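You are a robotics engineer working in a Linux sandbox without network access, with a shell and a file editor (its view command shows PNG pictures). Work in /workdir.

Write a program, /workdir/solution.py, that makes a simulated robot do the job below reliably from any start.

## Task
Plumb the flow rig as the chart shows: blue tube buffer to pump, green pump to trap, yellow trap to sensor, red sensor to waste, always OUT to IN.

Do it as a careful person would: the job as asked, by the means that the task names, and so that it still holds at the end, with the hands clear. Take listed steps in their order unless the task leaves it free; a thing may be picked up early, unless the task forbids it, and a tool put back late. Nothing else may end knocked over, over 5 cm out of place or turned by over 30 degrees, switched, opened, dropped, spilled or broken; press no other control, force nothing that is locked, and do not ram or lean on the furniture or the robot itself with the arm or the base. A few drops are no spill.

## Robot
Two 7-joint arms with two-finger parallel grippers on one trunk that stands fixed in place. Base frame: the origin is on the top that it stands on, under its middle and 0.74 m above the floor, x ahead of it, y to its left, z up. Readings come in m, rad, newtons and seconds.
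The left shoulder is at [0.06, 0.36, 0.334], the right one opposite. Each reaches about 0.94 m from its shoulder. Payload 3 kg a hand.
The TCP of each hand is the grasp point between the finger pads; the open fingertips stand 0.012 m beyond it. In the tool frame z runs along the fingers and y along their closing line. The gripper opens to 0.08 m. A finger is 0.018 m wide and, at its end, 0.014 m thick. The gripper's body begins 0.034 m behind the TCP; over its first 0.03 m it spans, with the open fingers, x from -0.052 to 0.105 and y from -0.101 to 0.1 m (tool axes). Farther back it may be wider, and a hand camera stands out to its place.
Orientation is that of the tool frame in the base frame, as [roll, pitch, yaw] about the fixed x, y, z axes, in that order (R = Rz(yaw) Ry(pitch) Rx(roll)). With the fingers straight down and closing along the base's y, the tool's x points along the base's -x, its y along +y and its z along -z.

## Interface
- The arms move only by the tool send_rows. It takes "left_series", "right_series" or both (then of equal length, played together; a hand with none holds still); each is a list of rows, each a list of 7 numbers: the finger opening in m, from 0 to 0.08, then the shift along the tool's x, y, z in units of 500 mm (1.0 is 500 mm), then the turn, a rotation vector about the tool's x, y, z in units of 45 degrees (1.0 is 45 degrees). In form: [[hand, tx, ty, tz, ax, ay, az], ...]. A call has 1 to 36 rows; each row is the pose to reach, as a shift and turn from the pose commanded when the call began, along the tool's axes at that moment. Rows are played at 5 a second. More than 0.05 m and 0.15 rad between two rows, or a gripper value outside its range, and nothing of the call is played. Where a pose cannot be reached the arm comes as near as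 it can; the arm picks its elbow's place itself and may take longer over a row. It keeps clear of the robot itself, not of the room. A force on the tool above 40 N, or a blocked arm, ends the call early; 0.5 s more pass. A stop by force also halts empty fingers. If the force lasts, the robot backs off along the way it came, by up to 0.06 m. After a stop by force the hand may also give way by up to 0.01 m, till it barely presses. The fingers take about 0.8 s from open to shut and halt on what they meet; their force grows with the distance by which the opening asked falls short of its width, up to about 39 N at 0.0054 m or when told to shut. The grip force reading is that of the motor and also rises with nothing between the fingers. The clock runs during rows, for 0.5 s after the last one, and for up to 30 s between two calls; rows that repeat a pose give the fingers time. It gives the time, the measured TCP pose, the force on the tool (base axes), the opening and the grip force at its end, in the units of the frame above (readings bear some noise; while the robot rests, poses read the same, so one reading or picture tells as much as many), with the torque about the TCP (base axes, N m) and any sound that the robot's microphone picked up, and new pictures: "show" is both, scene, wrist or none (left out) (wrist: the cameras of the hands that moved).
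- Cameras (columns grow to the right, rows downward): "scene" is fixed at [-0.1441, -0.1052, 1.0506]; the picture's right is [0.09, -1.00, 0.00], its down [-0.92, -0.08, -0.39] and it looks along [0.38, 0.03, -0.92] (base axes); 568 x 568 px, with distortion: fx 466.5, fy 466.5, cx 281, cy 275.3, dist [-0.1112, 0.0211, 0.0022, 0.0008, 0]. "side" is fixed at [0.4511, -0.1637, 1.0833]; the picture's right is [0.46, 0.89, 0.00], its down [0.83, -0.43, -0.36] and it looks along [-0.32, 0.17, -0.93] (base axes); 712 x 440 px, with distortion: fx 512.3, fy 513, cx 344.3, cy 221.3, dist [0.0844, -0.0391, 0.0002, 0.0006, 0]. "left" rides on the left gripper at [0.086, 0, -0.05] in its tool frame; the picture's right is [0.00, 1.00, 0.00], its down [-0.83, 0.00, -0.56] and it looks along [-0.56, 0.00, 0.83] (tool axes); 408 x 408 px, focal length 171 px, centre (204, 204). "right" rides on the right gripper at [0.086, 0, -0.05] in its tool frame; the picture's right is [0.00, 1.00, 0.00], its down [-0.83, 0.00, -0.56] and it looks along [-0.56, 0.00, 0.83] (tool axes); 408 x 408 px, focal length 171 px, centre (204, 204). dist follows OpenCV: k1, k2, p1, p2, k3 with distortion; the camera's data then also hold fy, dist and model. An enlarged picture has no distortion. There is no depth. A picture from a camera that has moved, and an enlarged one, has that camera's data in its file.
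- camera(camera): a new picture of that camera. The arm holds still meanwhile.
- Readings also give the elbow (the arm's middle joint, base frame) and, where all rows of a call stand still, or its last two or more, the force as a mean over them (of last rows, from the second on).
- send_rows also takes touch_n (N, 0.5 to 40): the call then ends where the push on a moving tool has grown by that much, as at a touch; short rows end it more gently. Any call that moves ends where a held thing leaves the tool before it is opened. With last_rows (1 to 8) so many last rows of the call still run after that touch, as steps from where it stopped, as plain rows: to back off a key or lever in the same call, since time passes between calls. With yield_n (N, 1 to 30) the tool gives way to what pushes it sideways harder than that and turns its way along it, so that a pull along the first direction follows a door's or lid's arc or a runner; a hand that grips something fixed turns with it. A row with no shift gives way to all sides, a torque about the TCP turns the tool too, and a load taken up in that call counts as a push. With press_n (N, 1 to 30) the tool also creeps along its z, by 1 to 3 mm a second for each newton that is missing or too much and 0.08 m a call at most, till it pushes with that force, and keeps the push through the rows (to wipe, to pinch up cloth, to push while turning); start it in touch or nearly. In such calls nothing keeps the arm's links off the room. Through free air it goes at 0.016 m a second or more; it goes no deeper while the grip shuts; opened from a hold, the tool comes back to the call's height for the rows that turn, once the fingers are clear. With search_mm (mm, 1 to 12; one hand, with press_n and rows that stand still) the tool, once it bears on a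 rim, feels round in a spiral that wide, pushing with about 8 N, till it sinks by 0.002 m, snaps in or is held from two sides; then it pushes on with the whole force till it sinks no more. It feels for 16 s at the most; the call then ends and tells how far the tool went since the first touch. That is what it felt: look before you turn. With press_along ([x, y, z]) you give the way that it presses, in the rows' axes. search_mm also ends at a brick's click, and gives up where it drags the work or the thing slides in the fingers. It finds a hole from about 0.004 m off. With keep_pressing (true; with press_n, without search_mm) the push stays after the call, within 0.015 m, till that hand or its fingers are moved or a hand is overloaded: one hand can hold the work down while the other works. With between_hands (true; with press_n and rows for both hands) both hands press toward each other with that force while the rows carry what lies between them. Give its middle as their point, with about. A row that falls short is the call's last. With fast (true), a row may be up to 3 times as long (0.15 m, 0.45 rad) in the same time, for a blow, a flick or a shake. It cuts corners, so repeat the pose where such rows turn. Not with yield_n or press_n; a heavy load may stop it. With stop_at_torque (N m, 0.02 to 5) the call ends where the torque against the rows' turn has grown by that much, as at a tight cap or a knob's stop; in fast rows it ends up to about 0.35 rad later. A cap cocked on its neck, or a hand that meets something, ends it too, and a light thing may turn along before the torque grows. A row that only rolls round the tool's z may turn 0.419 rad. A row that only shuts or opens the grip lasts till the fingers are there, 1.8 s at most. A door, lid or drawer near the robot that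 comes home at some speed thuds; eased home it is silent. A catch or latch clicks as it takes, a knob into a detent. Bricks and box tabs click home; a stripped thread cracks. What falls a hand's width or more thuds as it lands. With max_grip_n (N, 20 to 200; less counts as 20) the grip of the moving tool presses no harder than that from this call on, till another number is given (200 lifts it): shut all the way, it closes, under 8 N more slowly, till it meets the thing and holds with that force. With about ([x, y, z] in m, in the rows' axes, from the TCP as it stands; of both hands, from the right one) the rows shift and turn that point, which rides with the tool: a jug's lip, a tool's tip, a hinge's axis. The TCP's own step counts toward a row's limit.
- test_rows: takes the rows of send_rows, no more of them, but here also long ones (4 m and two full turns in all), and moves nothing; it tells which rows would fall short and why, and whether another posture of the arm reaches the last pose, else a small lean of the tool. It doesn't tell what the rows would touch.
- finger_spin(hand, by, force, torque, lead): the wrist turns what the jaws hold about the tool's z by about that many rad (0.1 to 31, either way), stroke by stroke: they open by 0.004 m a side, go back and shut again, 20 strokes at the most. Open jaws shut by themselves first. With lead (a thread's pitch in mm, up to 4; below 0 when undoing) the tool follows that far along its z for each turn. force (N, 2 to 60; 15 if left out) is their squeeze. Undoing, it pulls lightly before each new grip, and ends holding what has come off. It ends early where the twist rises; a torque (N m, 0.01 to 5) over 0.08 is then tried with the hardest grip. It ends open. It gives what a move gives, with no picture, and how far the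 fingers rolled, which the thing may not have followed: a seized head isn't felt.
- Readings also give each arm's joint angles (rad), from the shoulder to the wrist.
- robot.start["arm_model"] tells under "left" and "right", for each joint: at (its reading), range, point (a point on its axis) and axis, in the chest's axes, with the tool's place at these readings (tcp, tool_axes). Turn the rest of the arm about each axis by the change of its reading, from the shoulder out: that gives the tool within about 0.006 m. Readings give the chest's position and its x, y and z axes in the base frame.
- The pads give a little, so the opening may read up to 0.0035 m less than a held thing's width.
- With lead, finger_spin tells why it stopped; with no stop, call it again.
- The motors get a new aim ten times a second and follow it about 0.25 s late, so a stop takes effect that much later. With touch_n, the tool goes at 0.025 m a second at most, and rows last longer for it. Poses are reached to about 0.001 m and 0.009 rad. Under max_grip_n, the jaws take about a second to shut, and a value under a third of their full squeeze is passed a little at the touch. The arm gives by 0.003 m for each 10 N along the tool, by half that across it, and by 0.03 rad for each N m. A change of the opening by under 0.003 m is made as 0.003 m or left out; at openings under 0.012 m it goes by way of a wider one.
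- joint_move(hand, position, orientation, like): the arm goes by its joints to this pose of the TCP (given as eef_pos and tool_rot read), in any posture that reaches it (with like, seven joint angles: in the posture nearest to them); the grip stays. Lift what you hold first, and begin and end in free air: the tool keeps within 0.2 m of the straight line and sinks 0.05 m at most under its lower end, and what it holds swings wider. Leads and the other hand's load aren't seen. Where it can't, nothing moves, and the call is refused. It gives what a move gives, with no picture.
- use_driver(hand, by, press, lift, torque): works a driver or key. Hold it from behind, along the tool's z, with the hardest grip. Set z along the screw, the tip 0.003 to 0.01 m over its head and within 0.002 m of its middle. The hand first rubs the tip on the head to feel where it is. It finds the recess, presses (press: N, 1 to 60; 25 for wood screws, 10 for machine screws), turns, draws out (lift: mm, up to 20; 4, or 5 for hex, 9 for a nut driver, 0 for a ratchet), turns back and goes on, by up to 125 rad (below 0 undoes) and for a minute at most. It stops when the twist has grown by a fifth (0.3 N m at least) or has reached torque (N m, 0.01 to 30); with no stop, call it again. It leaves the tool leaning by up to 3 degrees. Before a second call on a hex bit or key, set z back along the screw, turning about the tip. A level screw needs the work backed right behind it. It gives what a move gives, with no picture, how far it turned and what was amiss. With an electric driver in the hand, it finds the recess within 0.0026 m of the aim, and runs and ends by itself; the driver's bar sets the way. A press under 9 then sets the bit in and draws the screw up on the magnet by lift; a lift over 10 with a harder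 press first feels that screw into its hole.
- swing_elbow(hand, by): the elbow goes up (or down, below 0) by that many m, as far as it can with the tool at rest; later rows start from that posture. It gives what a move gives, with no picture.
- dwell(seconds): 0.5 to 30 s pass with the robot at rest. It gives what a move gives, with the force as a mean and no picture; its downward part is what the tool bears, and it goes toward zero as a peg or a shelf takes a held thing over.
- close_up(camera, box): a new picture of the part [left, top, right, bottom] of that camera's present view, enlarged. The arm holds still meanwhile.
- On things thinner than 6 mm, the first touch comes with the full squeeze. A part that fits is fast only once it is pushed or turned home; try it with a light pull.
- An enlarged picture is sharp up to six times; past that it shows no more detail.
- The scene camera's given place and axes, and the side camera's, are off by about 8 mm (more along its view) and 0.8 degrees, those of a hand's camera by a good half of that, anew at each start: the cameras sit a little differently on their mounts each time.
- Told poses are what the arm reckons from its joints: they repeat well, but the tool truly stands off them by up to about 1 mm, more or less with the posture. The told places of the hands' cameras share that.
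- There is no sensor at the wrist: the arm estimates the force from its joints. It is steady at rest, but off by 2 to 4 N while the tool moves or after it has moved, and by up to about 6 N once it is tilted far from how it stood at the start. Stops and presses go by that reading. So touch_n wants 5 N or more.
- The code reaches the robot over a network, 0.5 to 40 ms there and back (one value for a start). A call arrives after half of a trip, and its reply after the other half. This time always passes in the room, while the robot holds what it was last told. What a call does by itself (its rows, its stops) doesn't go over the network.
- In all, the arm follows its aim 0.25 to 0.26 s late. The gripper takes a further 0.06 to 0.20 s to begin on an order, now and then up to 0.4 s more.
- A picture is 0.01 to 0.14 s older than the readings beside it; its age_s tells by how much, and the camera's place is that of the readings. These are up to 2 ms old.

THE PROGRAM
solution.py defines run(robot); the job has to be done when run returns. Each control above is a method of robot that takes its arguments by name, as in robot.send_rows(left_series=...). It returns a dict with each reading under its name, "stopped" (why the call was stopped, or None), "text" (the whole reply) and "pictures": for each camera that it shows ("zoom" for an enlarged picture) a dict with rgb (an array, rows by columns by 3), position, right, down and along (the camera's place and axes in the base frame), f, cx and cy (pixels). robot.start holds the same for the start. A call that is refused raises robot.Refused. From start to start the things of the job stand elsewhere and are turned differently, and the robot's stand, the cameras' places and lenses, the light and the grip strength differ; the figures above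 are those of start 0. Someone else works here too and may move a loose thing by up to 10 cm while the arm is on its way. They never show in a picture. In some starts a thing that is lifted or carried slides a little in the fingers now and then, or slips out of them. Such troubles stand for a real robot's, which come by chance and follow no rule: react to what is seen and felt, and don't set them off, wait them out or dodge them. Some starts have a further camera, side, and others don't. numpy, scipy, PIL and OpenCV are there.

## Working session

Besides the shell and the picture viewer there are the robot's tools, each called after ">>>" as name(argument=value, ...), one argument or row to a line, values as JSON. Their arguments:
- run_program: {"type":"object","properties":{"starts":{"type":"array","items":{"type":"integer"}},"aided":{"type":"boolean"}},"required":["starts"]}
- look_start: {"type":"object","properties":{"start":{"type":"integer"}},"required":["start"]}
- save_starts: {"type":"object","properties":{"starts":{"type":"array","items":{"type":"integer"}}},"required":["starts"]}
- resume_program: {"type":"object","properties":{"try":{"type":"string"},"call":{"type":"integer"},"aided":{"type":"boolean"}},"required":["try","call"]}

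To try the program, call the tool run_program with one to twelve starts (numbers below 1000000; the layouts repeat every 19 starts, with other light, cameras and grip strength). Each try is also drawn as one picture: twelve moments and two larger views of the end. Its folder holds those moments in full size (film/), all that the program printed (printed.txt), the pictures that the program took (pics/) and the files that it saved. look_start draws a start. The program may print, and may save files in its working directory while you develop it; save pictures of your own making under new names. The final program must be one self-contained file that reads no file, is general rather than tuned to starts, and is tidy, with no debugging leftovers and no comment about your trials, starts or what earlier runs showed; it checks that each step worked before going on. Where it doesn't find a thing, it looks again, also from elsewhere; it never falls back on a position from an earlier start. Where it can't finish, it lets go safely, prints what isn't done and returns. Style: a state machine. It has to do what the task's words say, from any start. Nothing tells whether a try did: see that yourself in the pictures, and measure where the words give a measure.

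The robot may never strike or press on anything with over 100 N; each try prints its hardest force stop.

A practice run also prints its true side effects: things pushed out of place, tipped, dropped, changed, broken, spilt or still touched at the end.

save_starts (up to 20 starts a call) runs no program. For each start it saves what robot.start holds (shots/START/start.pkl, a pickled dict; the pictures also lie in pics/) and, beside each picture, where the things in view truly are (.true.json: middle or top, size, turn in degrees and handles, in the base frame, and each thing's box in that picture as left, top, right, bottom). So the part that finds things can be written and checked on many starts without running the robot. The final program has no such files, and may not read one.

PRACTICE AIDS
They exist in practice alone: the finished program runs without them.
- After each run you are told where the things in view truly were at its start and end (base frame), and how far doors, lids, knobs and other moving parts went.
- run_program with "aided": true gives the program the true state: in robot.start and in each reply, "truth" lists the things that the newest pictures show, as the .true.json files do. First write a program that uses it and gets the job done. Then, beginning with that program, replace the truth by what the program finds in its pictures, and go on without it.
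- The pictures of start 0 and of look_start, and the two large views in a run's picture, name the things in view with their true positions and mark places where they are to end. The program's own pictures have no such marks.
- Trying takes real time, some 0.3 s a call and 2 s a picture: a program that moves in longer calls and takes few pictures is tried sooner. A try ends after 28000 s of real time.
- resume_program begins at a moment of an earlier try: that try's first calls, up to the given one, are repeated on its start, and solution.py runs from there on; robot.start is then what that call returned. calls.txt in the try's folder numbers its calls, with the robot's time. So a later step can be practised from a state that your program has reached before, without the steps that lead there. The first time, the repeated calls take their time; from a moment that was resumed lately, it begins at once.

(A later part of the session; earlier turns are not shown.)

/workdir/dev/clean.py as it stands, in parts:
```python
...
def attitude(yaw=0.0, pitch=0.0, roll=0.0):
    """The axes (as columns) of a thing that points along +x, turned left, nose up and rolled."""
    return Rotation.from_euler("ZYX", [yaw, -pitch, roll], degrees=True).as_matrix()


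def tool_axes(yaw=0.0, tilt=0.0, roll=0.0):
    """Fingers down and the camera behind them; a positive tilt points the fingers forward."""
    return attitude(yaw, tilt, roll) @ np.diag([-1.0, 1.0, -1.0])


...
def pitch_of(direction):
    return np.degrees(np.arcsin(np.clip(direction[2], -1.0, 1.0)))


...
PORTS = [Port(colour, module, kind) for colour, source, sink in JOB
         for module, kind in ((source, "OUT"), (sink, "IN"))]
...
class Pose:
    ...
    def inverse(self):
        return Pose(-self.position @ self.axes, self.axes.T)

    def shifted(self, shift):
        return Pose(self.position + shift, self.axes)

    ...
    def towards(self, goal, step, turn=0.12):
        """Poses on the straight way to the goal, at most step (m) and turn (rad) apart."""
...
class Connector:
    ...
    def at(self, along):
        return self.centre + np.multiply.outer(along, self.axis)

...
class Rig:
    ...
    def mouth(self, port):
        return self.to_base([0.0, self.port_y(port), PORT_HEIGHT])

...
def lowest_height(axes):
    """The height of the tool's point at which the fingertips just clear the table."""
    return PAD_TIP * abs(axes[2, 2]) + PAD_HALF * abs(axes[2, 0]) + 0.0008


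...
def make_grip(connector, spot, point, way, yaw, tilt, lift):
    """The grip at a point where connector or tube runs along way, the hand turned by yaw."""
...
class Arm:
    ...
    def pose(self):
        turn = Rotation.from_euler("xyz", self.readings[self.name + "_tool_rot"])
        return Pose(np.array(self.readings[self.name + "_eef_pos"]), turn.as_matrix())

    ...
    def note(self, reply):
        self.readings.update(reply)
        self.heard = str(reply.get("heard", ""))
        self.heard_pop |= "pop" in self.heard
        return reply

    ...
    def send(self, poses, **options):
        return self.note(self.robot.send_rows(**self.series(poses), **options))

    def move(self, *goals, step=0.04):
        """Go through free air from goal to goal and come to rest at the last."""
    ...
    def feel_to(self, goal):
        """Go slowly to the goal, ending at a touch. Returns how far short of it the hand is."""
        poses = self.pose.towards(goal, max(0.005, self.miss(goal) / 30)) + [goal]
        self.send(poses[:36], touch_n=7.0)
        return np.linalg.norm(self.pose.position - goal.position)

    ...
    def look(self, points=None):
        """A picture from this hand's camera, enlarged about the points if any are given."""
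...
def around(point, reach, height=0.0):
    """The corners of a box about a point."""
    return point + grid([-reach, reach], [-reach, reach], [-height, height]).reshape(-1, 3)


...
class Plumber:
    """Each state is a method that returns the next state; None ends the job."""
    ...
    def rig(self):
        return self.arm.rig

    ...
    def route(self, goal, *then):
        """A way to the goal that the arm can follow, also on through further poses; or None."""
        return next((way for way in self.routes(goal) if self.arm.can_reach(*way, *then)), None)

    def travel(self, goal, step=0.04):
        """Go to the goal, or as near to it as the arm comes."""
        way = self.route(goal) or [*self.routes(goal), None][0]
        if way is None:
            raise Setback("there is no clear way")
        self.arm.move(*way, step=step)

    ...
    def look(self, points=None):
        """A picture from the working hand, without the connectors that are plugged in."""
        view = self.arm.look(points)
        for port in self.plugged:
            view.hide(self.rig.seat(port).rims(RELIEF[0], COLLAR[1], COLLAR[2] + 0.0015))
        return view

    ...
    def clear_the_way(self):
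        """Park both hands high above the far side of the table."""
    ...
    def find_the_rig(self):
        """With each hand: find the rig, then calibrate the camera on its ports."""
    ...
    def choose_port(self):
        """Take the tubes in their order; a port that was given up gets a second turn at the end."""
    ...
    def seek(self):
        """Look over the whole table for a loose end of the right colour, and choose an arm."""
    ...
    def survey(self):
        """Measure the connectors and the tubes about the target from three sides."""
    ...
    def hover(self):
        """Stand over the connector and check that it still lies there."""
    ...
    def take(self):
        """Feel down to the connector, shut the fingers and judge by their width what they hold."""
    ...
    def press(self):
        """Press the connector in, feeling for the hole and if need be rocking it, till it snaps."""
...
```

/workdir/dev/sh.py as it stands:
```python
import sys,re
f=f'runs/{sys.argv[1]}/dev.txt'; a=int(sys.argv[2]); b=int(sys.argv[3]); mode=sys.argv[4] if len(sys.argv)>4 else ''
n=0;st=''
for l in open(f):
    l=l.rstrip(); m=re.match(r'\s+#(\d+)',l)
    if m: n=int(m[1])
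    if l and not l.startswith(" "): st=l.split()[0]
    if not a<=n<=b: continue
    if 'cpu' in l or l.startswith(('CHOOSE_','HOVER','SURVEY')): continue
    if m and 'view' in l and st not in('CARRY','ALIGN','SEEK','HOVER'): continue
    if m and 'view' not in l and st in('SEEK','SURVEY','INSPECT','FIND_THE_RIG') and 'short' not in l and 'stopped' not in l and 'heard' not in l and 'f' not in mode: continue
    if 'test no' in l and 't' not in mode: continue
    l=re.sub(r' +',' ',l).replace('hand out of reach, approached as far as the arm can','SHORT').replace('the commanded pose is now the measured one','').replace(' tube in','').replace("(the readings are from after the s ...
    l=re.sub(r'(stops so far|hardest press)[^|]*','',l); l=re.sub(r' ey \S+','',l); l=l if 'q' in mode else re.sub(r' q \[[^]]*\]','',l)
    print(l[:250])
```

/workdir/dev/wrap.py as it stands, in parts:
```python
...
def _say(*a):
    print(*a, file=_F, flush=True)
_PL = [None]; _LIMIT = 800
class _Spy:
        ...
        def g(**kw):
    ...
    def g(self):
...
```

```bash
cd /workdir; n=$(grep -n "SEEK green" runs/015_start0/dev.txt | head -1 | cut -d: -f1); awk -v n=$n 'NR>=n && NR<n+8' runs/015_start0/dev.txt | cut -c1-80; python3 dev/sh.py 015_start0 500 800 q | grep -v "^ fit\|view" | sed 's/F \[[^]]*\]//; s/stopped in row . (right hand): it sank.*//' | cut -c1-170
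```

```text
SEEK green tube in PUMP OUT right
    #440 482.1 send r  p [0.2594 0.0009 0.2406] [ -0.2 -20.   -0.1] F [-1.1, 3.6
    #441 view 85
  target [0.0719 0.2024 0.0058]
SURVEY green tube in TRAP IN right
    #443 484.2 send r  p [0.2604 0.1198 0.1794] [ -0.2 -20.   -0.2] F [-0.6, -0.
    #444 view 86
    #446 485.8 send r  p [0.2057 0.0399 0.1597] [ 0.3 -6.1  0.1] F [-0.2, 2.2, -
 #549 527.9 r p [ 0.1243 -0.0709 0.053 ] [-52.4 -15.1 0.2]  w 0.0331 q [0.9 0.2 0.6 2.8 1.8 0.1 0.6]
TAKE green PUMP OUT right
 #551 530.4 r T p [ 0.1183 -0.063 0.0141] [-52.5 -15.1 0.2]  w 0.0331 q [1.1 0.4 0.4 2.7 2.2 0.1 0.1]
 #552 531.7 r p [ 0.1183 -0.0629 0.0141] [-52.6 -14.7 -0.1]  w 0.0118 q [1.1 0.4 0.4 2.7 2.2 0.1 0.1]
 #553 533.1 r p [ 0.1221 -0.0684 0.0375] [-52.6 -14.7 -0.1]  w 0.0118 q [0.9 0.3 0.6 2.7 2. 0. 0.3]
LAY_OUT green PUMP OUT right
 #556 536.8 r p [ 0.2218 -0.0304 0.0392] [-0.5 -0.2 0.3]  w 0.0118 q [ 0.9 0.3 0.2 2.8 -0.3 0.1 1.4]
 #557 538.5 r T p [ 0.222 -0.0297 0.0143] [-0.4 0.3 -0.1]  w 0.0118 q [ 1. 0.4 0. 2.7 -0.4 0. 1.4]
 #558 539.7 r p [ 0.2219 -0.0297 0.0143] [-0.1 0.2 -0.1]  w 0.0228 q [ 1. 0.4 0. 2.7 -0.4 0. 1.4]
 #559 541.2 r p [ 0.2217 -0.0301 0.0383] [-0.1 0.2 -0.1]  w 0.0228 q [ 0.9 0.3 0.1 2.8 -0.3 0.1 1.4]
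 conn [ 0.2341 -0.0355 0.0065] -39 0 0.89
 true [0.269, 0.138, 0.046] 0.0 2
 true [0.234, -0.035, 0.007] -39.0 -2
 grip [ 0.2287 -0.0311 0.0155] [-19. 18. 0.] spot -0.007 open 0.028 cost 0.51 plug
 #571 553.0 r p [ 0.2176 -0.0266 0.0547] [-19.5 18.2 -0.1]  w 0.0281 q [ 2.3 0.4 -1. 2.8 0.1 0.2 1.6]
TAKE green PUMP OUT right
 #573 555.7 r T p [ 0.2289 -0.0305 0.0146] [-19.5 18.2 -0.1]  w 0.0281 q [ 2.1 0.5 -0.7 2.8 0.2 0. 1.6]
 #574 557.0 r p [ 0.2289 -0.0306 0.0146] [-19.5 18.2 -0.1]  w 0.0118 q [ 2.1 0.5 -0.7 2.8 0.2 0. 1.6]
 #575 558.6 r p [ 0.2216 -0.029 0.0377] [-19.5 18.1 -0. ]  w 0.0117 q [ 2.2 0.4 -0.8 2.8 0.2 0.1 1.6]
CARRY green PUMP OUT right
 #577 560.8 r p [ 0.2404 -0.0263 0.0538] [-0.2 20.3 0.2]  w 0.0117 q [ 2.2 0.4 -0.9 2.8 -0. -0. 1.4]
 #579 562.2 r p [ 0.2476 -0.0268 0.0535] [-0.5 20. -0.2]  w 0.0117 q [ 2.2 0.4 -0.9 2.8 -0. -0. 1.4]
PRESS green PUMP OUT right
 #580 572.0 r P p [ 0.2609 -0.0265 0.0543] [-0.9 17.3 -1. ]  w 0.0117 q [ 2.1 0.4 -0.9 2.8 -0.1 0. 1.3] the right went: [0.0075, 0.0002, 0.0006] | heard: snap | 
 #581 573.2 r p [ 0.2609 -0.0265 0.0542] [-0.9 17.3 -1. ]  w 0.0227 q [ 2.1 0.4 -0.9 2.8 -0.1 0. 1.3]
 #582 574.7 r p [ 0.2545 -0.0262 0.0767] [-0.9 17.3 -1. ]  w 0.0227 q [ 2.3 0.3 -1.1 2.8 -0.1 0.1 1.3]
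SEEK yellow TRAP OUT right
 target [0.2519 0.1957 0.0058]
 conn [0.2533 0.1701 0.0065] 5 0 0.93
 conn [0.2509 0.2216 0.0065] 1 0 0.91
 true [0.249, 0.223, 0.007] 1.0 0
 true [0.251, 0.171, 0.007] 5.0 0
 grip [0.2205 0.1674 0.0145] [ 4. 13. -0.] spot -0.033 open 0.015 cost 4.0
 #600 591.4 r p [0.2118 0.1659 0.0537] [ 3.8 13. -0.1]  w 0.0151 q [ 1.6 0.5 -0.3 2.2 -0.2 0.4 1.5]
TAKE yellow SENSOR IN right
 #602 594.0 r T p [0.22 0.1683 0.0153] [ 3.8 13. -0.1]  w 0.0151 q [ 1.6 0.6 -0.3 2.2 -0.2 0.3 1.5]
 #603 595.2 r p [0.2203 0.1683 0.0144] [ 3.8 13. -0.1]  w 0.0023 q [ 1.6 0.6 -0.3 2.2 -0.2 0.3 1.5]
 #604 596.7 r p [0.2153 0.1672 0.0381] [ 3.8 13. -0.1]  w 0.0023 q [ 1.6 0.6 -0.3 2.2 -0.2 0.3 1.5]
LAY_OUT yellow SENSOR IN right
 #607 600.0 r p [0.1815 0.0453 0.0409] [ 0.1 13. -0. ]  w 0.0023 q [ 1.8 0.4 -0.5 2.6 -0.4 0.1 1.7]
 #608 601.8 r T p [0.1827 0.0459 0.0168] [-0.4 13. 0.1]  w 0.0023 q [ 1.8 0.5 -0.4 2.6 -0.4 0.1 1.7]
 #609 602.9 r p [0.1829 0.0446 0.0166] [-0.4 12.9 0.1]  w 0.018 q [ 1.8 0.4 -0.5 2.6 -0.4 0.1 1.7]
 #610 604.3 r p [0.1779 0.045 0.039 ] [-0.4 13. 0.1]  w 0.0183 q [ 1.8 0.4 -0.5 2.6 -0.4 0.1 1.8]
SEEK yellow SENSOR IN right
 target [0.2021 0.0339 0.0058]
 conn [0.2021 0.0328 0.0083] -47 -10 0.9
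 true [0.264, 0.224, 0.006] 23.0 0
 true [0.201, 0.033, 0.008] -44.0 -9
 grip [0.1974 0.0378 0.0186] [-37. 7. 0.] spot -0.007 open 0.024 cost 0.32 plug
 #625 615.9 r p [0.1937 0.0407 0.0578] [-36.9 7.4 -0. ]  w 0.024 q [ 1.9 0.3 -0.5 2.6 0.1 0.3 1.9]
TAKE yellow SENSOR IN right
 #627 618.3 r T p [0.1976 0.0379 0.0193] [-36.9 6.8 0.1]  w 0.024 q [ 1.7 0.4 -0.4 2.6 0.2 0.2 1.8]
 #628 619.7 r p [0.1975 0.038 0.0194] [-36.9 6.8 0.1]  w 0.0116 q [ 1.7 0.4 -0.4 2.6 0.2 0.2 1.8]
 #629 621.0 r p [0.1952 0.0388 0.0422] [-36.9 6.8 0.1]  w 0.0116 q [ 1.8 0.4 -0.5 2.6 0.2 0.3 1.8]
CARRY yellow SENSOR IN right
 #631 623.8 r p [ 0.2385 -0.0858 0.0562] [-0. 19.2 0.1]  w 0.0116 q [ 2.3 0.4 -1.2 3. -0.6 -0.2 1.8]
 #633 625.2 r p [ 0.2451 -0.0868 0.0545] [-0.5 18.7 0.1]  w 0.0116 q [ 2.2 0.4 -1.2 2.9 -0.7 -0.2 1.8]
PRESS yellow SENSOR IN right
 #634 629.6 r P p [ 0.2601 -0.087 0.0561] [ 0.1 15.5 -0.4]  w 0.0116 q [ 2. 0.3 -1.1 2.9 -0.7 -0.1 1.7] the right went: [0.0078, -0.0001, 0.0015] | heard: snap | 
 #635 630.7 r p [ 0.2601 -0.087 0.0561] [ 0.1 15.5 -0.4]  w 0.0226 q [ 2. 0.3 -1.1 2.9 -0.7 -0.1 1.7]
 #636 632.3 r p [ 0.2535 -0.0864 0.0789] [ 0.1 15.6 -0.4]  w 0.0226 q [ 2.3 0.2 -1.4 2.9 -0.7 0. 1.7]
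SEEK yellow TRAP OUT right
 target [0.2458 0.173 0.0058]
 conn [0.2444 0.1716 0.0065] 45 0 0.9
 true [0.243, 0.173, 0.007] 45.0 -4
 true [0.268, -0.086, 0.046] 0.0 3
SEEK yellow TRAP OUT right
 target [0.2458 0.173 0.0058]
 conn [0.2433 0.1729 0.0076] 45 -6 0.86
 true [0.243, 0.173, 0.007] 45.0 -4
 true [0.268, -0.086, 0.046] 0.0 3
 grip [0.2198 0.15 0.0174] [23. 13. 0.] spot -0.033 open 0.022 cost 10.48
 #673 667.5 l p [0.2113 0.1464 0.0563] [22.8 13.1 0.2]  w 0.0223 q [-0.4 -0.5 2. 3. 1.4 0.2 0.6]
TAKE yellow TRAP OUT left
 #675 670.2 l T p [0.219 0.1489 0.022 ] [22.7 13.4 -0.2]  w 0.0224 q [-0.6 -0.7 2.3 2.9 1.8 0.3 0.3] stopped in row 10 (left hand): the force on the tool changed by as mu
 #676 671.5 l p [0.2189 0.1485 0.0217] [22.7 13.5 -0.2]  w 0.0 q [-0.6 -0.7 2.3 2.9 1.8 0.3 0.3]
 #677 672.7 l p [0.2189 0.1497 0.022 ] [22.7 13.5 -0.3]  w 0.018 q [-0.6 -0.7 2.3 2.9 1.8 0.3 0.3]
 #678 674.2 l p [0.214 0.1473 0.0446] [22.7 13.5 -0.2]  w 0.018 q [-0.5 -0.6 2.2 2.9 1.6 0.2 0.5]
SEEK yellow TRAP OUT left
 target [0.2224 0.1568 0.0064]
 conn [0.2228 0.1536 0.0089] 57 -13 0.9
 true [0.222, 0.153, 0.009] 59.0 -15
 true [0.268, -0.086, 0.046] 0.0 3
 grip [0.1787 0.0867 0.0256] [36. 13. 0.] spot -0.081 open 0.022 cost 5.22
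 #696 693.2 l p [0.1718 0.0821 0.0656] [35.6 13.2 -0.1]  w 0.0222 q [-0.4 -0.3 1.9 3. 0.4 0.2 1.7]
TAKE yellow TRAP OUT left
 #698 695.8 l T p [0.1782 0.087 0.0253] [35.5 12.9 0.1]  w 0.0222 q [-0.9 -0.4 2.5 2.9 0.6 0.1 1.5]
 #699 697.2 l p [0.1782 0.087 0.0252] [35.6 12.9 0.1]  w 0.0021 q [-0.9 -0.4 2.5 2.9 0.6 0.1 1.5]
 #700 698.5 l p [0.174 0.0833 0.0488] [35.6 12.9 0.1]  w 0.0021 q [-0.6 -0.3 2.1 2.9 0.5 0.2 1.6]
LAY_OUT yellow TRAP OUT left
 #709 703.7 l p [ 0.1495 -0.1496 0.0383] [ 0.1 13. 0. ]  w 0.0021 q [-1.2 -0.5 2.7 2.3 0.1 0.3 1.5]
 #710 705.5 l T p [ 0.1486 -0.1497 0.0147] [-0.4 13. 0.4]  w 0.0021 q [-1.2 -0.6 2.7 2.3 0.1 0.3 1.5]
 #711 706.6 l p [ 0.1486 -0.1496 0.0147] [-0.4 13. 0.4]  w 0.0181 q [-1.2 -0.6 2.7 2.3 0.1 0.3 1.5]
 #712 708.2 l p [ 0.1438 -0.1497 0.0377] [-0.4 13. 0.4]  w 0.0181 q [-1.2 -0.5 2.7 2.3 0. 0.3 1.5]
SEEK yellow TRAP OUT left
 target [ 0.208 -0.1684 0.0064]
 conn [ 0.2077 -0.1685 0.0081] -43 -9 0.86
 true [0.207, -0.169, 0.008] -48.0 -8
 true [0.268, -0.086, 0.046] 0.0 3
 grip [ 0.2027 -0.1638 0.0182] [-23. 26. 0.] spot -0.007 open 0.028 cost 0.54 plug
 #730 726.8 l p [ 0.1865 -0.156 0.0541] [-23.5 25.8 0.4]  w 0.0288 q [ 1.9 0.5 -0.6 2.3 -0.8 0.1 1.8]
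TAKE yellow TRAP OUT left
 #732 729.4 l T p [ 0.2025 -0.1642 0.0182] [-23.2 26. -0.1]  w 0.0288 q [ 1.9 0.7 -0.6 2.3 -0.7 0. 1.8]
 #733 730.8 l p [ 0.2025 -0.1642 0.0181] [-23.2 26. -0.1]  w 0.0116 q [ 1.9 0.7 -0.6 2.3 -0.7 0. 1.8]
 #734 732.3 l p [ 0.1934 -0.1603 0.0394] [-23.2 26. -0.1]  w 0.0116 q [ 2. 0.6 -0.6 2.3 -0.7 0.1 1.7]
CARRY yellow TRAP OUT left
 #736 736.1 l p [0.2382 0.0866 0.0549] [ 0.4 37. -0.5]  w 0.0116 q [ 2.6 0.8 -1.1 3. -0.1 -0.2 1.8]
 #738 737.5 l p [0.2465 0.0859 0.0541] [ 0. 37. 0.1]  w 0.0116 q [ 2.6 0.8 -1.1 3. -0.2 -0.2 1.8]
PRESS yellow TRAP OUT left
 #739 748.0 l P p [0.2569 0.0869 0.0553] [-1.6 33.3 0.6]  w 0.0116 q [ 2.5 0.7 -1.1 3. -0.2 -0.3 1.7] the left went: [0.0055, 0.0009, 0.0017] | stopped in row 3 (left han
 #740 752.0 l P p [0.2623 0.0865 0.0567] [-1.9 31.4 0.6]  w 0.0118 q [ 2.4 0.7 -1.1 3. -0.2 -0.3 1.6] heard: snap
 #741 754.0 l p [0.2622 0.0866 0.0569] [-1.9 31.4 0.6]  w 0.0228 q [ 2.4 0.7 -1.1 3. -0.2 -0.3 1.6]
 #742 755.5 l p [0.2581 0.0871 0.0756] [-1.9 31.9 0.6]  w 0.0228 q [ 2.6 0.6 -1.3 3. -0.2 -0.2 1.6]
SEEK red SENSOR OUT left
 target [0.2626 0.0434 0.0064]
 conn [0.2643 0.0135 0.0065] 10 0 0.94
 conn [0.26 0.073 0.0065] 8 0 0.93
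 true [0.259, 0.073, 0.007] 8.0 0
 true [0.263, 0.013, 0.007] 10.0 0
 grip [0.2317 0.008 0.0145] [-1. 13. 0.] spot -0.033 open 0.018 cost 4.54
 #761 771.2 l p [0.2233 0.0083 0.0528] [-0.9 12.8 -0.1]  w 0.0179 q [ 1.5 0.3 -0.4 2.7 -0.9 0.1 1.9]
TAKE red WASTE IN left
 #763 773.7 l T p [0.2318 0.0083 0.0154] [-0.9 13.3 -0.1]  w 0.0178 q [ 1.7 0.4 -0.6 2.7 -0.6 -0. 1.8]
 #764 774.8 l p [0.2314 0.0083 0.0154] [-0.9 13.3 -0.1]  w 0.0025 q [ 1.7 0.4 -0.6 2.7 -0.6 -0. 1.8]
 #765 776.2 l p [0.2267 0.0083 0.039 ] [-0.9 13.3 -0.1]  w 0.0025 q [ 1.7 0.3 -0.6 2.7 -0.6 0. 1.7]
LAY_OUT red WASTE IN left
 #768 778.6 l p [0.1965 0.0151 0.0402] [ 0. 13.4 -0.1]  w 0.0025 q [ 1.9 0.3 -0.7 2.8 -0.6 0. 1.8]
 #769 780.4 l T p [0.1966 0.0149 0.0157] [ 0. 13.4 -0.1]  w 0.0025 q [ 1.9 0.4 -0.6 2.8 -0.4 -0.1 1.7]
 #770 781.5 l p [0.1966 0.015 0.0157] [ 0. 13.4 -0.1]  w 0.0185 q [ 1.9 0.4 -0.6 2.8 -0.4 -0.1 1.7]
 #771 782.9 l p [0.1908 0.0148 0.0394] [ 0. 13.4 -0.1]  w 0.0185 q [ 2. 0.3 -0.7 2.8 -0.4 0. 1.7]
SEEK red WASTE IN left
 target [0.2344 0.0416 0.0064]
 conn [0.2297 0.0146 0.0065] 1 0 0.94
 conn [0.239 0.0686 0.0065] 4 0 0.93
 true [0.238, 0.068, 0.007] 4.0 0
 true [0.229, 0.014, 0.007] 1.0 0
 grip [0.2227 0.0145 0.0155] [ 1. 26. -0.] spot -0.007 open 0.021 cost 0.05 plug
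 #789 799.8 l p [0.2045 0.0144 0.0516] [ 0.9 26.1 0.1]  w 0.0208 q [ 2.4 0.5 -1.1 2.8 -0.6 0. 2. ]
TAKE red WASTE IN left
Traceback (most recent call last):
 File "solution.py", line 1361, in run
 pl.run()
 ~~~~~~^^
 File "solution.py", line 814, in run
 state = state()
 File "solution.py", line 1339, in g
 try: r = f(self)
 ~^^^^^^
 File "solution.py", line 1098, in take
 short = arm.feel_to(grip.pose)
 File "solution.py", line 726, in feel_to
 self.send(poses[:36], touch_n=7.0)
 ~~~~~~~~~^^^^^^^^^^^^^^^^^^^^^^^^^
 File "solution.py", line 705, in send
 return self.note(self.robot.send_rows(**self.series(poses), **options))
 ~~~~~~~~~~~~~~~~~~~~^^^^^^^^^^^^^^^^^^^^^^^^^^^^^^^^^
 File "solution.py", line 1304, in g
 if r.get('time_s', 0) > _LIMIT: raise RuntimeError('dev time limit')
 ^^^^^^^^^^^^^^^^^^^^^^^^^^^^^^^^^^^^
RuntimeError: dev time limit
```

```bash
cd /workdir; cat > dev/e11.py <<'E'
def run(robot):
    pl = _PL[0] = Plumber(_Spy(robot))
    try:
        pl.clear_the_way(); pl.arms.reverse(); L = pl.arms.pop(); pl.find_the_rig(); pl.arms.insert(0, L); L.rig = pl.arms[1].rig
        pl.choose_port(); pl.seek(); pl.survey(); arm = pl.arm
        c = max(pl.connectors, key=lambda c: c.centre[1])
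        pl.grip = g = make_grip(c, -0.004, c.at(-0.004), c.axis, 3, 0.0, 0.009)
        pl.hover(); pl.take()
        def pic(tag):
            pl._state = 'hand'
            v = arm.look(around((arm.pose @ g.held).position, 0.018, 0.018))
            ts = [t for t in pl.robot.truth if t['name'] == 'blue connector']
            t = min(ts, key=lambda t: np.linalg.norm(np.array(t['centre']) - arm.pose.position))
            _say('  PIC', tag, 'tilt', round(pitch_of(-arm.pose.axes[:, 0])), 'conn-tcp', (np.array(t['centre']) - arm.pose.position) * 1000, t['yaw'], t['tilt'] - 90)
        P = lambda t, z, x=0.215: Pose(np.array([x - 0.009 * np.sin(np.radians(t)), 0.06, z]), tool_axes(0, t))
        pl.travel(P(0, 0.04), step=0.025); pic('start')
        t0 = 0
        for t1, mode in ((26, 'roll'), (10, 'drop'), (26, 'drop'), (18, 'roll'), (30, 'roll'), (0, 'roll'), (13, 'roll'), (22, 'roll'), (-12, 'roll'), (6, 'roll'), (26, 'roll'), (26, 'roll')):
            z = max(0.0152, lowest_height(tool_axes(0, t1)) - 0.0003)
            if mode == 'roll':
                arm.move(P(t0, 0.025), step=0.01); arm.feel_to(P(t0, 0.0152))
                arm.send(P(t0, 0.0152).towards(P(t1, z), 0.005, 0.05) + [P(t1, z)] * 2)
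            else:
                arm.move(P(t1, 0.03), step=0.01); arm.move(P(t1, z), step=0.002)
            pic(f'down {t0}->{t1} {mode}')
            arm.move(P(t1, 0.055, 0.235), step=0.012); pic('up')
            t0 = t1
        _say('swing'); arm.note(pl.robot.swing_elbow(hand='right', by=0.1))
        g.held = arm.pose.inverse() @ Pose(arm.pose.position + [0.008, 0, -0.009], np.eye(3))
        def pp(gap, roll, yaw):
            a = Pose(pl.rig.mouth(PORTS[0]) - gap * pl.rig.inward, attitude(yaw, 0, roll))
            return a.shifted(-0.021 * a.axes[:, 0]) @ g.held.inverse()
        ok = []
        for roll in (8, 15, 22):
            for yaw in (0, 2, 4, 6):
                for gap, k in ((0.008, 4), (0.008, 8)):
                    _say('try', roll, yaw, gap, k)
                    w = pl.route(pp(gap, roll, yaw + k), pp(0.003, roll, yaw), pp(-0.011, roll, yaw))
                    if w: ok.append((yaw, roll, w)); _say('   OK')
        yaw, roll, w = min(ok, key=lambda o: o[0] * 3 + o[1]); _say('use', yaw, roll)
        arm.move(*w, step=0.025); pic('port'); arm.move(pp(0.003, roll, yaw), step=0.005)
        pl.press(); pl.travel(arm.ready_pose)
    except Exception:
        _say(_tb.format_exc()); print(_tb.format_exc()[-500:])
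    _pk.dump(_LOG, open('log.pkl', 'wb'))
E
cat dev/clean.py dev/wrap.py dev/e11.py > solution.py
```

```text
(no output)
```

>>> run_program(
  starts=[3],
  aided=true,
)

```text
start 3: the program ran to its end; ended at 104 s after 91 calls; force stops 1, the hardest at 43 N; side effects: rig blue tube a is still touched; picture: runs/016_start3/film.png
truly, at the start (base frame, m): yellow tube middle [0.054, 0.146, 0.005]; yellow connector middle [0.151, 0.167, 0.007], turned -99.0 degrees; yellow connector middle [0.164, 0.122, 0.007], turned -92.0 degrees; red tube middle [0.124, 0.156, 0.003]; red connector middle [0.218, 0.208, 0.007], turned -74.0 degrees; red connector middle [0.23, 0.159, 0.007], turned -75.0 degrees; blue tube middle [0.139, -0.094, 0.003]; blue connector middle [0.225, -0.03, 0.007], turned -67.0 degrees; blue connector middle [0.244, -0.076, 0.007], turned -67.0 degrees; green tube middle [0.085, -0.156, 0.004]; green connector middle [0.17, -0.092, 0.007], turned -67.0 degrees; green connector middle [0.19, -0.138, 0.007], turned -66.0 degrees; plumbing chart middle [0.511, 0.031, 0.133], turned -93.0 degrees
truly, at the end (base frame, m): yellow tube middle [0.054, 0.146, 0.005]; yellow connector middle [0.151, 0.167, 0.007], turned -99.0 degrees; yellow connector middle [0.164, 0.122, 0.007], turned -92.0 degrees; red tube middle [0.124, 0.156, 0.003]; red connector middle [0.218, 0.208, 0.007], turned -74.0 degrees; red connector middle [0.23, 0.159, 0.007], turned -75.0 degrees; blue tube middle [0.136, -0.026, 0.014]; blue connector middle [0.215, 0.058, 0.023], turned -89.0 degrees; blue connector middle [0.251, -0.083, 0.007], turned -91.0 degrees; green tube middle [0.085, -0.147, 0.003]; green connector middle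 [0.163, -0.063, 0.007], turned -56.0 degrees; green connector middle [0.19, -0.138, 0.007], turned -66.0 degrees; plumbing chart middle [0.511, 0.031, 0.133], turned -93.0 degrees
Traceback (most recent call last):
  File "solution.py", line 1392, in run
    arm.move(P(t1, 0.055, 0.235), step=0.012); pic('up')
    ~~~~~~~~^^^^^^^^^^^^^^^^^^^^^^^^^^^^^^^^^
  File "solution.py", line 716, in move
    raise Setback(stopped)
<run_path>.Setback: stopped in row 4 (right hand): the force on the tool passed its limit at 43 N (the readings are from after the stop); the commanded pose is now the measured one
```

```bash
cd /workdir; sed -n '/^TAKE/,$p' runs/016_start3/dev.txt | grep -v "view " | sed 's/  */ /g; s/send r//; s/ey .*right hand):/ /; s/ey -0.*//; s/the arm would meet the//' | cut -c1-150
```

```text
TAKE blue tube in BUFFER OUT right
 #35 35.9  ['touch_n'] p [ 0.2227 -0.0314 0.0155] [ 2.8 -0.2 0.1] F [0.0, 0.4, 2.0] w 0.0279 q [ 1. 0.3 0.1 2.8 -0.4 0. 1.3] 
 #36 37.2  p [ 0.2226 -0.0314 0.0154] [ 2.8 0.2 -0.3] F [-0.3, 0.2, 0.5] w 0.0113 q [ 1. 0.3 0. 2.8 -0.4 0. 1.3] 
 #37 38.5  p [ 0.2227 -0.0315 0.04 ] [ 2.8 0.2 -0.3] F [0.0, 1.7, 0.1] w 0.0113 q [ 0.9 0.3 0.1 2.8 -0.3 0.1 1.3] 
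 #39 41.1  p [0.2153 0.0603 0.0397] [ 0.1 -0.1 0.5] F [-0.8, 1.7, 1.6] w 0.0113 q [ 1. 0.4 0.2 2.5 -0.3 0.2 1.4] 
 PIC start tilt 0 conn-tcp [ 1.7 -0.3 -8.7] -90.0 0
 #41 42.5  p [0.2149 0.0599 0.0258] [0.2 0.3 0.2] F [0.0, 0.1, 1.1] w 0.0113 q [ 1. 0.4 0.2 2.5 -0.3 0.2 1.4] 
 #42 43.9  ['touch_n'] p [0.2148 0.0601 0.0153] [-0.3 -0.1 -0.2] F [-0.5, -1.1, 1.8] w 0.0113 q [ 1. 0.4 0.1 2.5 -0.3 0.2 1.5] 
 #43 46.8  p [0.2104 0.0608 0.0183] [ 0.1 25.8 0. ] F [-0.7, -1.2, 9.2] w 0.0113 q [ 2.1 0.6 -0.8 2.5 -0.5 0.1 2. ] 
 PIC down 0->26 roll tilt 26 conn-tcp [ 5.6 -0.8 -7.3] -90.0 26
 #45 48.6  p [0.2318 0.0593 0.0512] [ 0.1 26.1 -0.2] F [-0.2, 1.0, 0.5] w 0.0113 q [ 2.2 0.5 -0.9 2.6 -0.4 0.1 1.8] 
 PIC up tilt 26 conn-tcp [ 5.2 -0.3 -7.2] -90.0 26
 #47 50.2  p [0.2133 0.0601 0.0304] [ 0.1 10.1 -0.1] F [0.7, 0.0, 0.9] w 0.0113 q [ 1.6 0.4 -0.4 2.6 -0.2 0.1 1.5] 
 #48 52.8  p [0.2138 0.06 0.0166] [-0.3 9.8 0.2] F [-0.2, 1.1, 2.2] w 0.0113 q [ 1.6 0.5 -0.3 2.5 -0.2 0.1 1.5] 
 PIC down 26->10 drop tilt 10 conn-tcp [ 3.2 0. -8.6] -90.0 10
 #50 54.6  p [0.233 0.0599 0.0541] [ 0.1 10.1 -0.1] F [2.2, -0.5, 0.0] w 0.0113 q [ 1.6 0.3 -0.4 2.6 -0.2 0.2 1.4] 
 PIC up tilt 10 conn-tcp [ 3. -0.9 -8.1] -90.0 10
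 #52 56.4  p [0.2111 0.06 0.03 ] [ 0.1 26.1 -0.1] F [0.3, 1.7, -0.9] w 0.0113 q [ 2.2 0.6 -0.8 2.6 -0.3 0.1 1.8] 
 #53 58.9  p [0.2113 0.0603 0.0184] [-0.1 25.6 0.1] F [1.4, -1.6, 12.4] w 0.0113 q [ 2.2 0.6 -0.8 2.6 -0.2 0.1 1.7] 
 PIC down 10->26 drop tilt 26 conn-tcp [ 5.7 -0.3 -7.4] -90.0 25
 #55 60.7  p [0.2301 0.0594 0.0509] [ 0. 25.9 -0. ] F [1.3, 1.4, -0.8] w 0.0113 q [ 2.2 0.6 -0.9 2.6 -0.2 0.1 1.7] 
 PIC up tilt 26 conn-tcp [ 5.9 -0.4 -6.9] -90.0 25
 #57 62.5  p [0.2118 0.0602 0.0254] [-0.2 26.3 0.3] F [0.7, 0.2, -0.4] w 0.0113 q [ 2.2 0.6 -0.8 2.6 -0.2 0.1 1.7] 
 #58 63.9  ['touch_n'] p [0.2114 0.0605 0.0188] [-0. 25.8 -0.1] F [-0.1, 0.5, 0.9] w 0.0113 q [ 2.2 0.6 -0.8 2.6 -0.2 0.1 1.7]   the force on the tool
 #59 65.4  p [0.212 0.0602 0.0172] [-0.1 18.1 0.2] F [0.5, 0.8, 8.2] w 0.0113 q [ 1.9 0.5 -0.6 2.6 -0.2 0.1 1.6] 
 PIC down 26->18 roll tilt 18 conn-tcp [ 5. -0.2 -8.2] -90.0 17
 #61 67.2  p [0.2322 0.0601 0.0527] [ 0.1 17.7 -0.1] F [0.8, -0.6, -0.3] w 0.0113 q [ 2. 0.4 -0.7 2.6 -0.2 0.2 1.6] 
 PIC up tilt 18 conn-tcp [ 4.8 -0.1 -7.7] -90.0 17
 #63 69.0  p [0.2127 0.0593 0.0248] [-0.1 18.1 0.2] F [1.1, 1.9, 0.9] w 0.0113 q [ 2. 0.5 -0.6 2.6 -0.2 0.1 1.6] 
 #64 70.2  ['touch_n'] p [0.2119 0.06 0.0176] [ 0. 18.4 -0.2] F [0.8, 0.4, 2.0] w 0.0113 q [ 2. 0.5 -0.6 2.6 -0.2 0.1 1.6]   the force on the tool cha
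 #65 72.5  p [0.2095 0.0606 0.019 ] [-0.1 29.7 0.3] F [1.0, -0.7, 10.2] w 0.0113 q [ 2.3 0.7 -0.8 2.6 -0.3 0.1 1.8] 
 PIC down 18->30 roll tilt 30 conn-tcp [ 6.5 -0.6 -7. ] -90.0 28
 #67 74.3  p [0.2314 0.0599 0.0512] [ 0.3 30.4 -0.5] F [-1.1, -0.2, -0.1] w 0.0113 q [ 2.3 0.6 -0.9 2.6 -0.3 0.1 1.8] 
 PIC up tilt 30 conn-tcp [ 6.6 -0.9 -7.2] -90.0 29
 #69 76.1  p [0.2109 0.0597 0.0251] [-0. 30. -0.1] F [-0.3, 1.1, 0.9] w 0.0113 q [ 2.3 0.7 -0.9 2.6 -0.2 0.1 1.8] 
 #70 77.6  ['touch_n'] p [0.2109 0.06 0.0195] [-0. 29.9 -0.1] F [1.5, 1.1, 1.0] w 0.0113 q [ 2.3 0.7 -0.8 2.6 -0.3 0.1 1.8]   the force on the tool ch
 #71 80.8  p [0.2145 0.0609 0.0154] [0.2 0.5 0.1] F [-1.1, 0.0, 2.9] w 0.0113 q [ 1.2 0.4 -0. 2.5 -0. 0.2 1.2] 
 PIC down 30->0 roll tilt 1 conn-tcp [ 1.5 -0.9 -8.4] -90.0 -1
 #73 82.6  p [0.2359 0.0588 0.054 ] [-0.2 -0.6 -0.1] F [-0.2, 0.0, 0.0] w 0.0113 q [1.1 0.3 0. 2.5 0. 0.3 1.2] 
 PIC up tilt -1 conn-tcp [ 1.1 -0.8 -9. ] -90.0 -2
 #75 84.4  p [0.215 0.0604 0.0246] [ 0.3 0.1 -0.2] F [0.0, -0.2, -0.2] w 0.0113 q [ 1.2 0.4 0. 2.5 -0. 0.2 1.2] 
 #76 85.5  ['touch_n'] p [0.215 0.0603 0.0155] [-0.2 0.1 0.3] F [0.2, -0.4, -0.5] w 0.0113 q [ 1.2 0.4 0. 2.5 -0. 0.2 1.2] 
 #77 87.5  p [0.2129 0.0606 0.0167] [-0.2 12.7 -0.3] F [1.3, -0.1, 2.4] w 0.0113 q [ 1.7 0.5 -0.4 2.5 -0.2 0.1 1.5] 
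 PIC down 0->13 roll tilt 13 conn-tcp [ 3.1 -0.6 -8.7] -90.0 11
 #79 89.3  p [0.2323 0.0591 0.0535] [ 0.3 13.1 0.2] F [-0.3, -0.2, 0.5] w 0.0113 q [ 1.7 0.4 -0.5 2.6 -0.2 0.2 1.5] 
 PIC up tilt 13 conn-tcp [ 3.7 -0.1 -8.5] -90.0 11
 #81 91.1  p [0.2129 0.0597 0.0249] [-0.2 13.1 0.1] F [-0.2, -0.7, 0.8] w 0.0113 q [ 1.8 0.5 -0.5 2.6 -0.2 0.1 1.5] 
 #82 92.3  ['touch_n'] p [0.2129 0.0612 0.0167] [-0.2 13.1 0.1] F [-0.3, -0.3, -0.1] w 0.0113 q [ 1.7 0.5 -0.4 2.6 -0.2 0.1 1.5]   the force on the to
 #83 94.1  p [0.2121 0.0604 0.0174] [ 0.1 21.9 0.1] F [-1.3, 1.7, 5.7] w 0.0113 q [ 2.1 0.6 -0.7 2.6 -0.2 0.1 1.7] 
 PIC down 13->22 roll tilt 22 conn-tcp [ 4.9 -0.4 -7.4] -90.0 20
 #85 95.9  p [0.2312 0.0593 0.0523] [ 0.1 22. -0. ] F [0.0, 1.3, -0.2] w 0.0113 q [ 2.1 0.5 -0.8 2.6 -0.3 0.1 1.6] 
 PIC up tilt 22 conn-tcp [ 4.8 -0.3 -7.3] -90.0 20
 #87 97.7  p [0.2118 0.0595 0.025 ] [ 0.1 22. -0. ] F [0.1, 1.4, 0.5] w 0.0113 q [ 2.1 0.6 -0.7 2.6 -0.2 0.1 1.7] 
 #88 98.9  ['touch_n'] p [0.2115 0.0608 0.0177] [ 0.1 21.9 -0. ] F [-1.0, 0.3, 1.7] w 0.0113 q [ 2.1 0.6 -0.7 2.6 -0.2 0.1 1.7]   the force on the too
 #89 102.2  p [0.2151 0.0605 0.0175] [ 0.1 -10.5 0.1] F [-8.7, 1.2, 7.5] w 0.0113 q [0.9 0.5 0.3 2.5 0.2 0.3 1. ] 
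 PIC down 22->-12 roll tilt -10 conn-tcp [-0.1 -0.5 -8.5] -90.0 -13
 #91 103.6  p [0.2157 0.0582 0.0313] [ 0.4 -11.8 -0.7] F [1.0, 0.3, -0.1] w 0.0113 q [0.9 0.4 0.3 2.5 0.2 0.4 1. ]   the force on the tool passed its 
Traceback (most recent call last):
 File "solution.py", line 1392, in run
 arm.move(P(t1, 0.055, 0.235), step=0.012); pic('up')
 ~~~~~~~~^^^^^^^^^^^^^^^^^^^^^^^^^^^^^^^^^
 File "solution.py", line 716, in move
 raise Setback(stopped)
<run_path>.Setback: stopped in row 4 (right hand): the force on the tool passed its limit at 43 N (the readings are from after the stop); the commande
```

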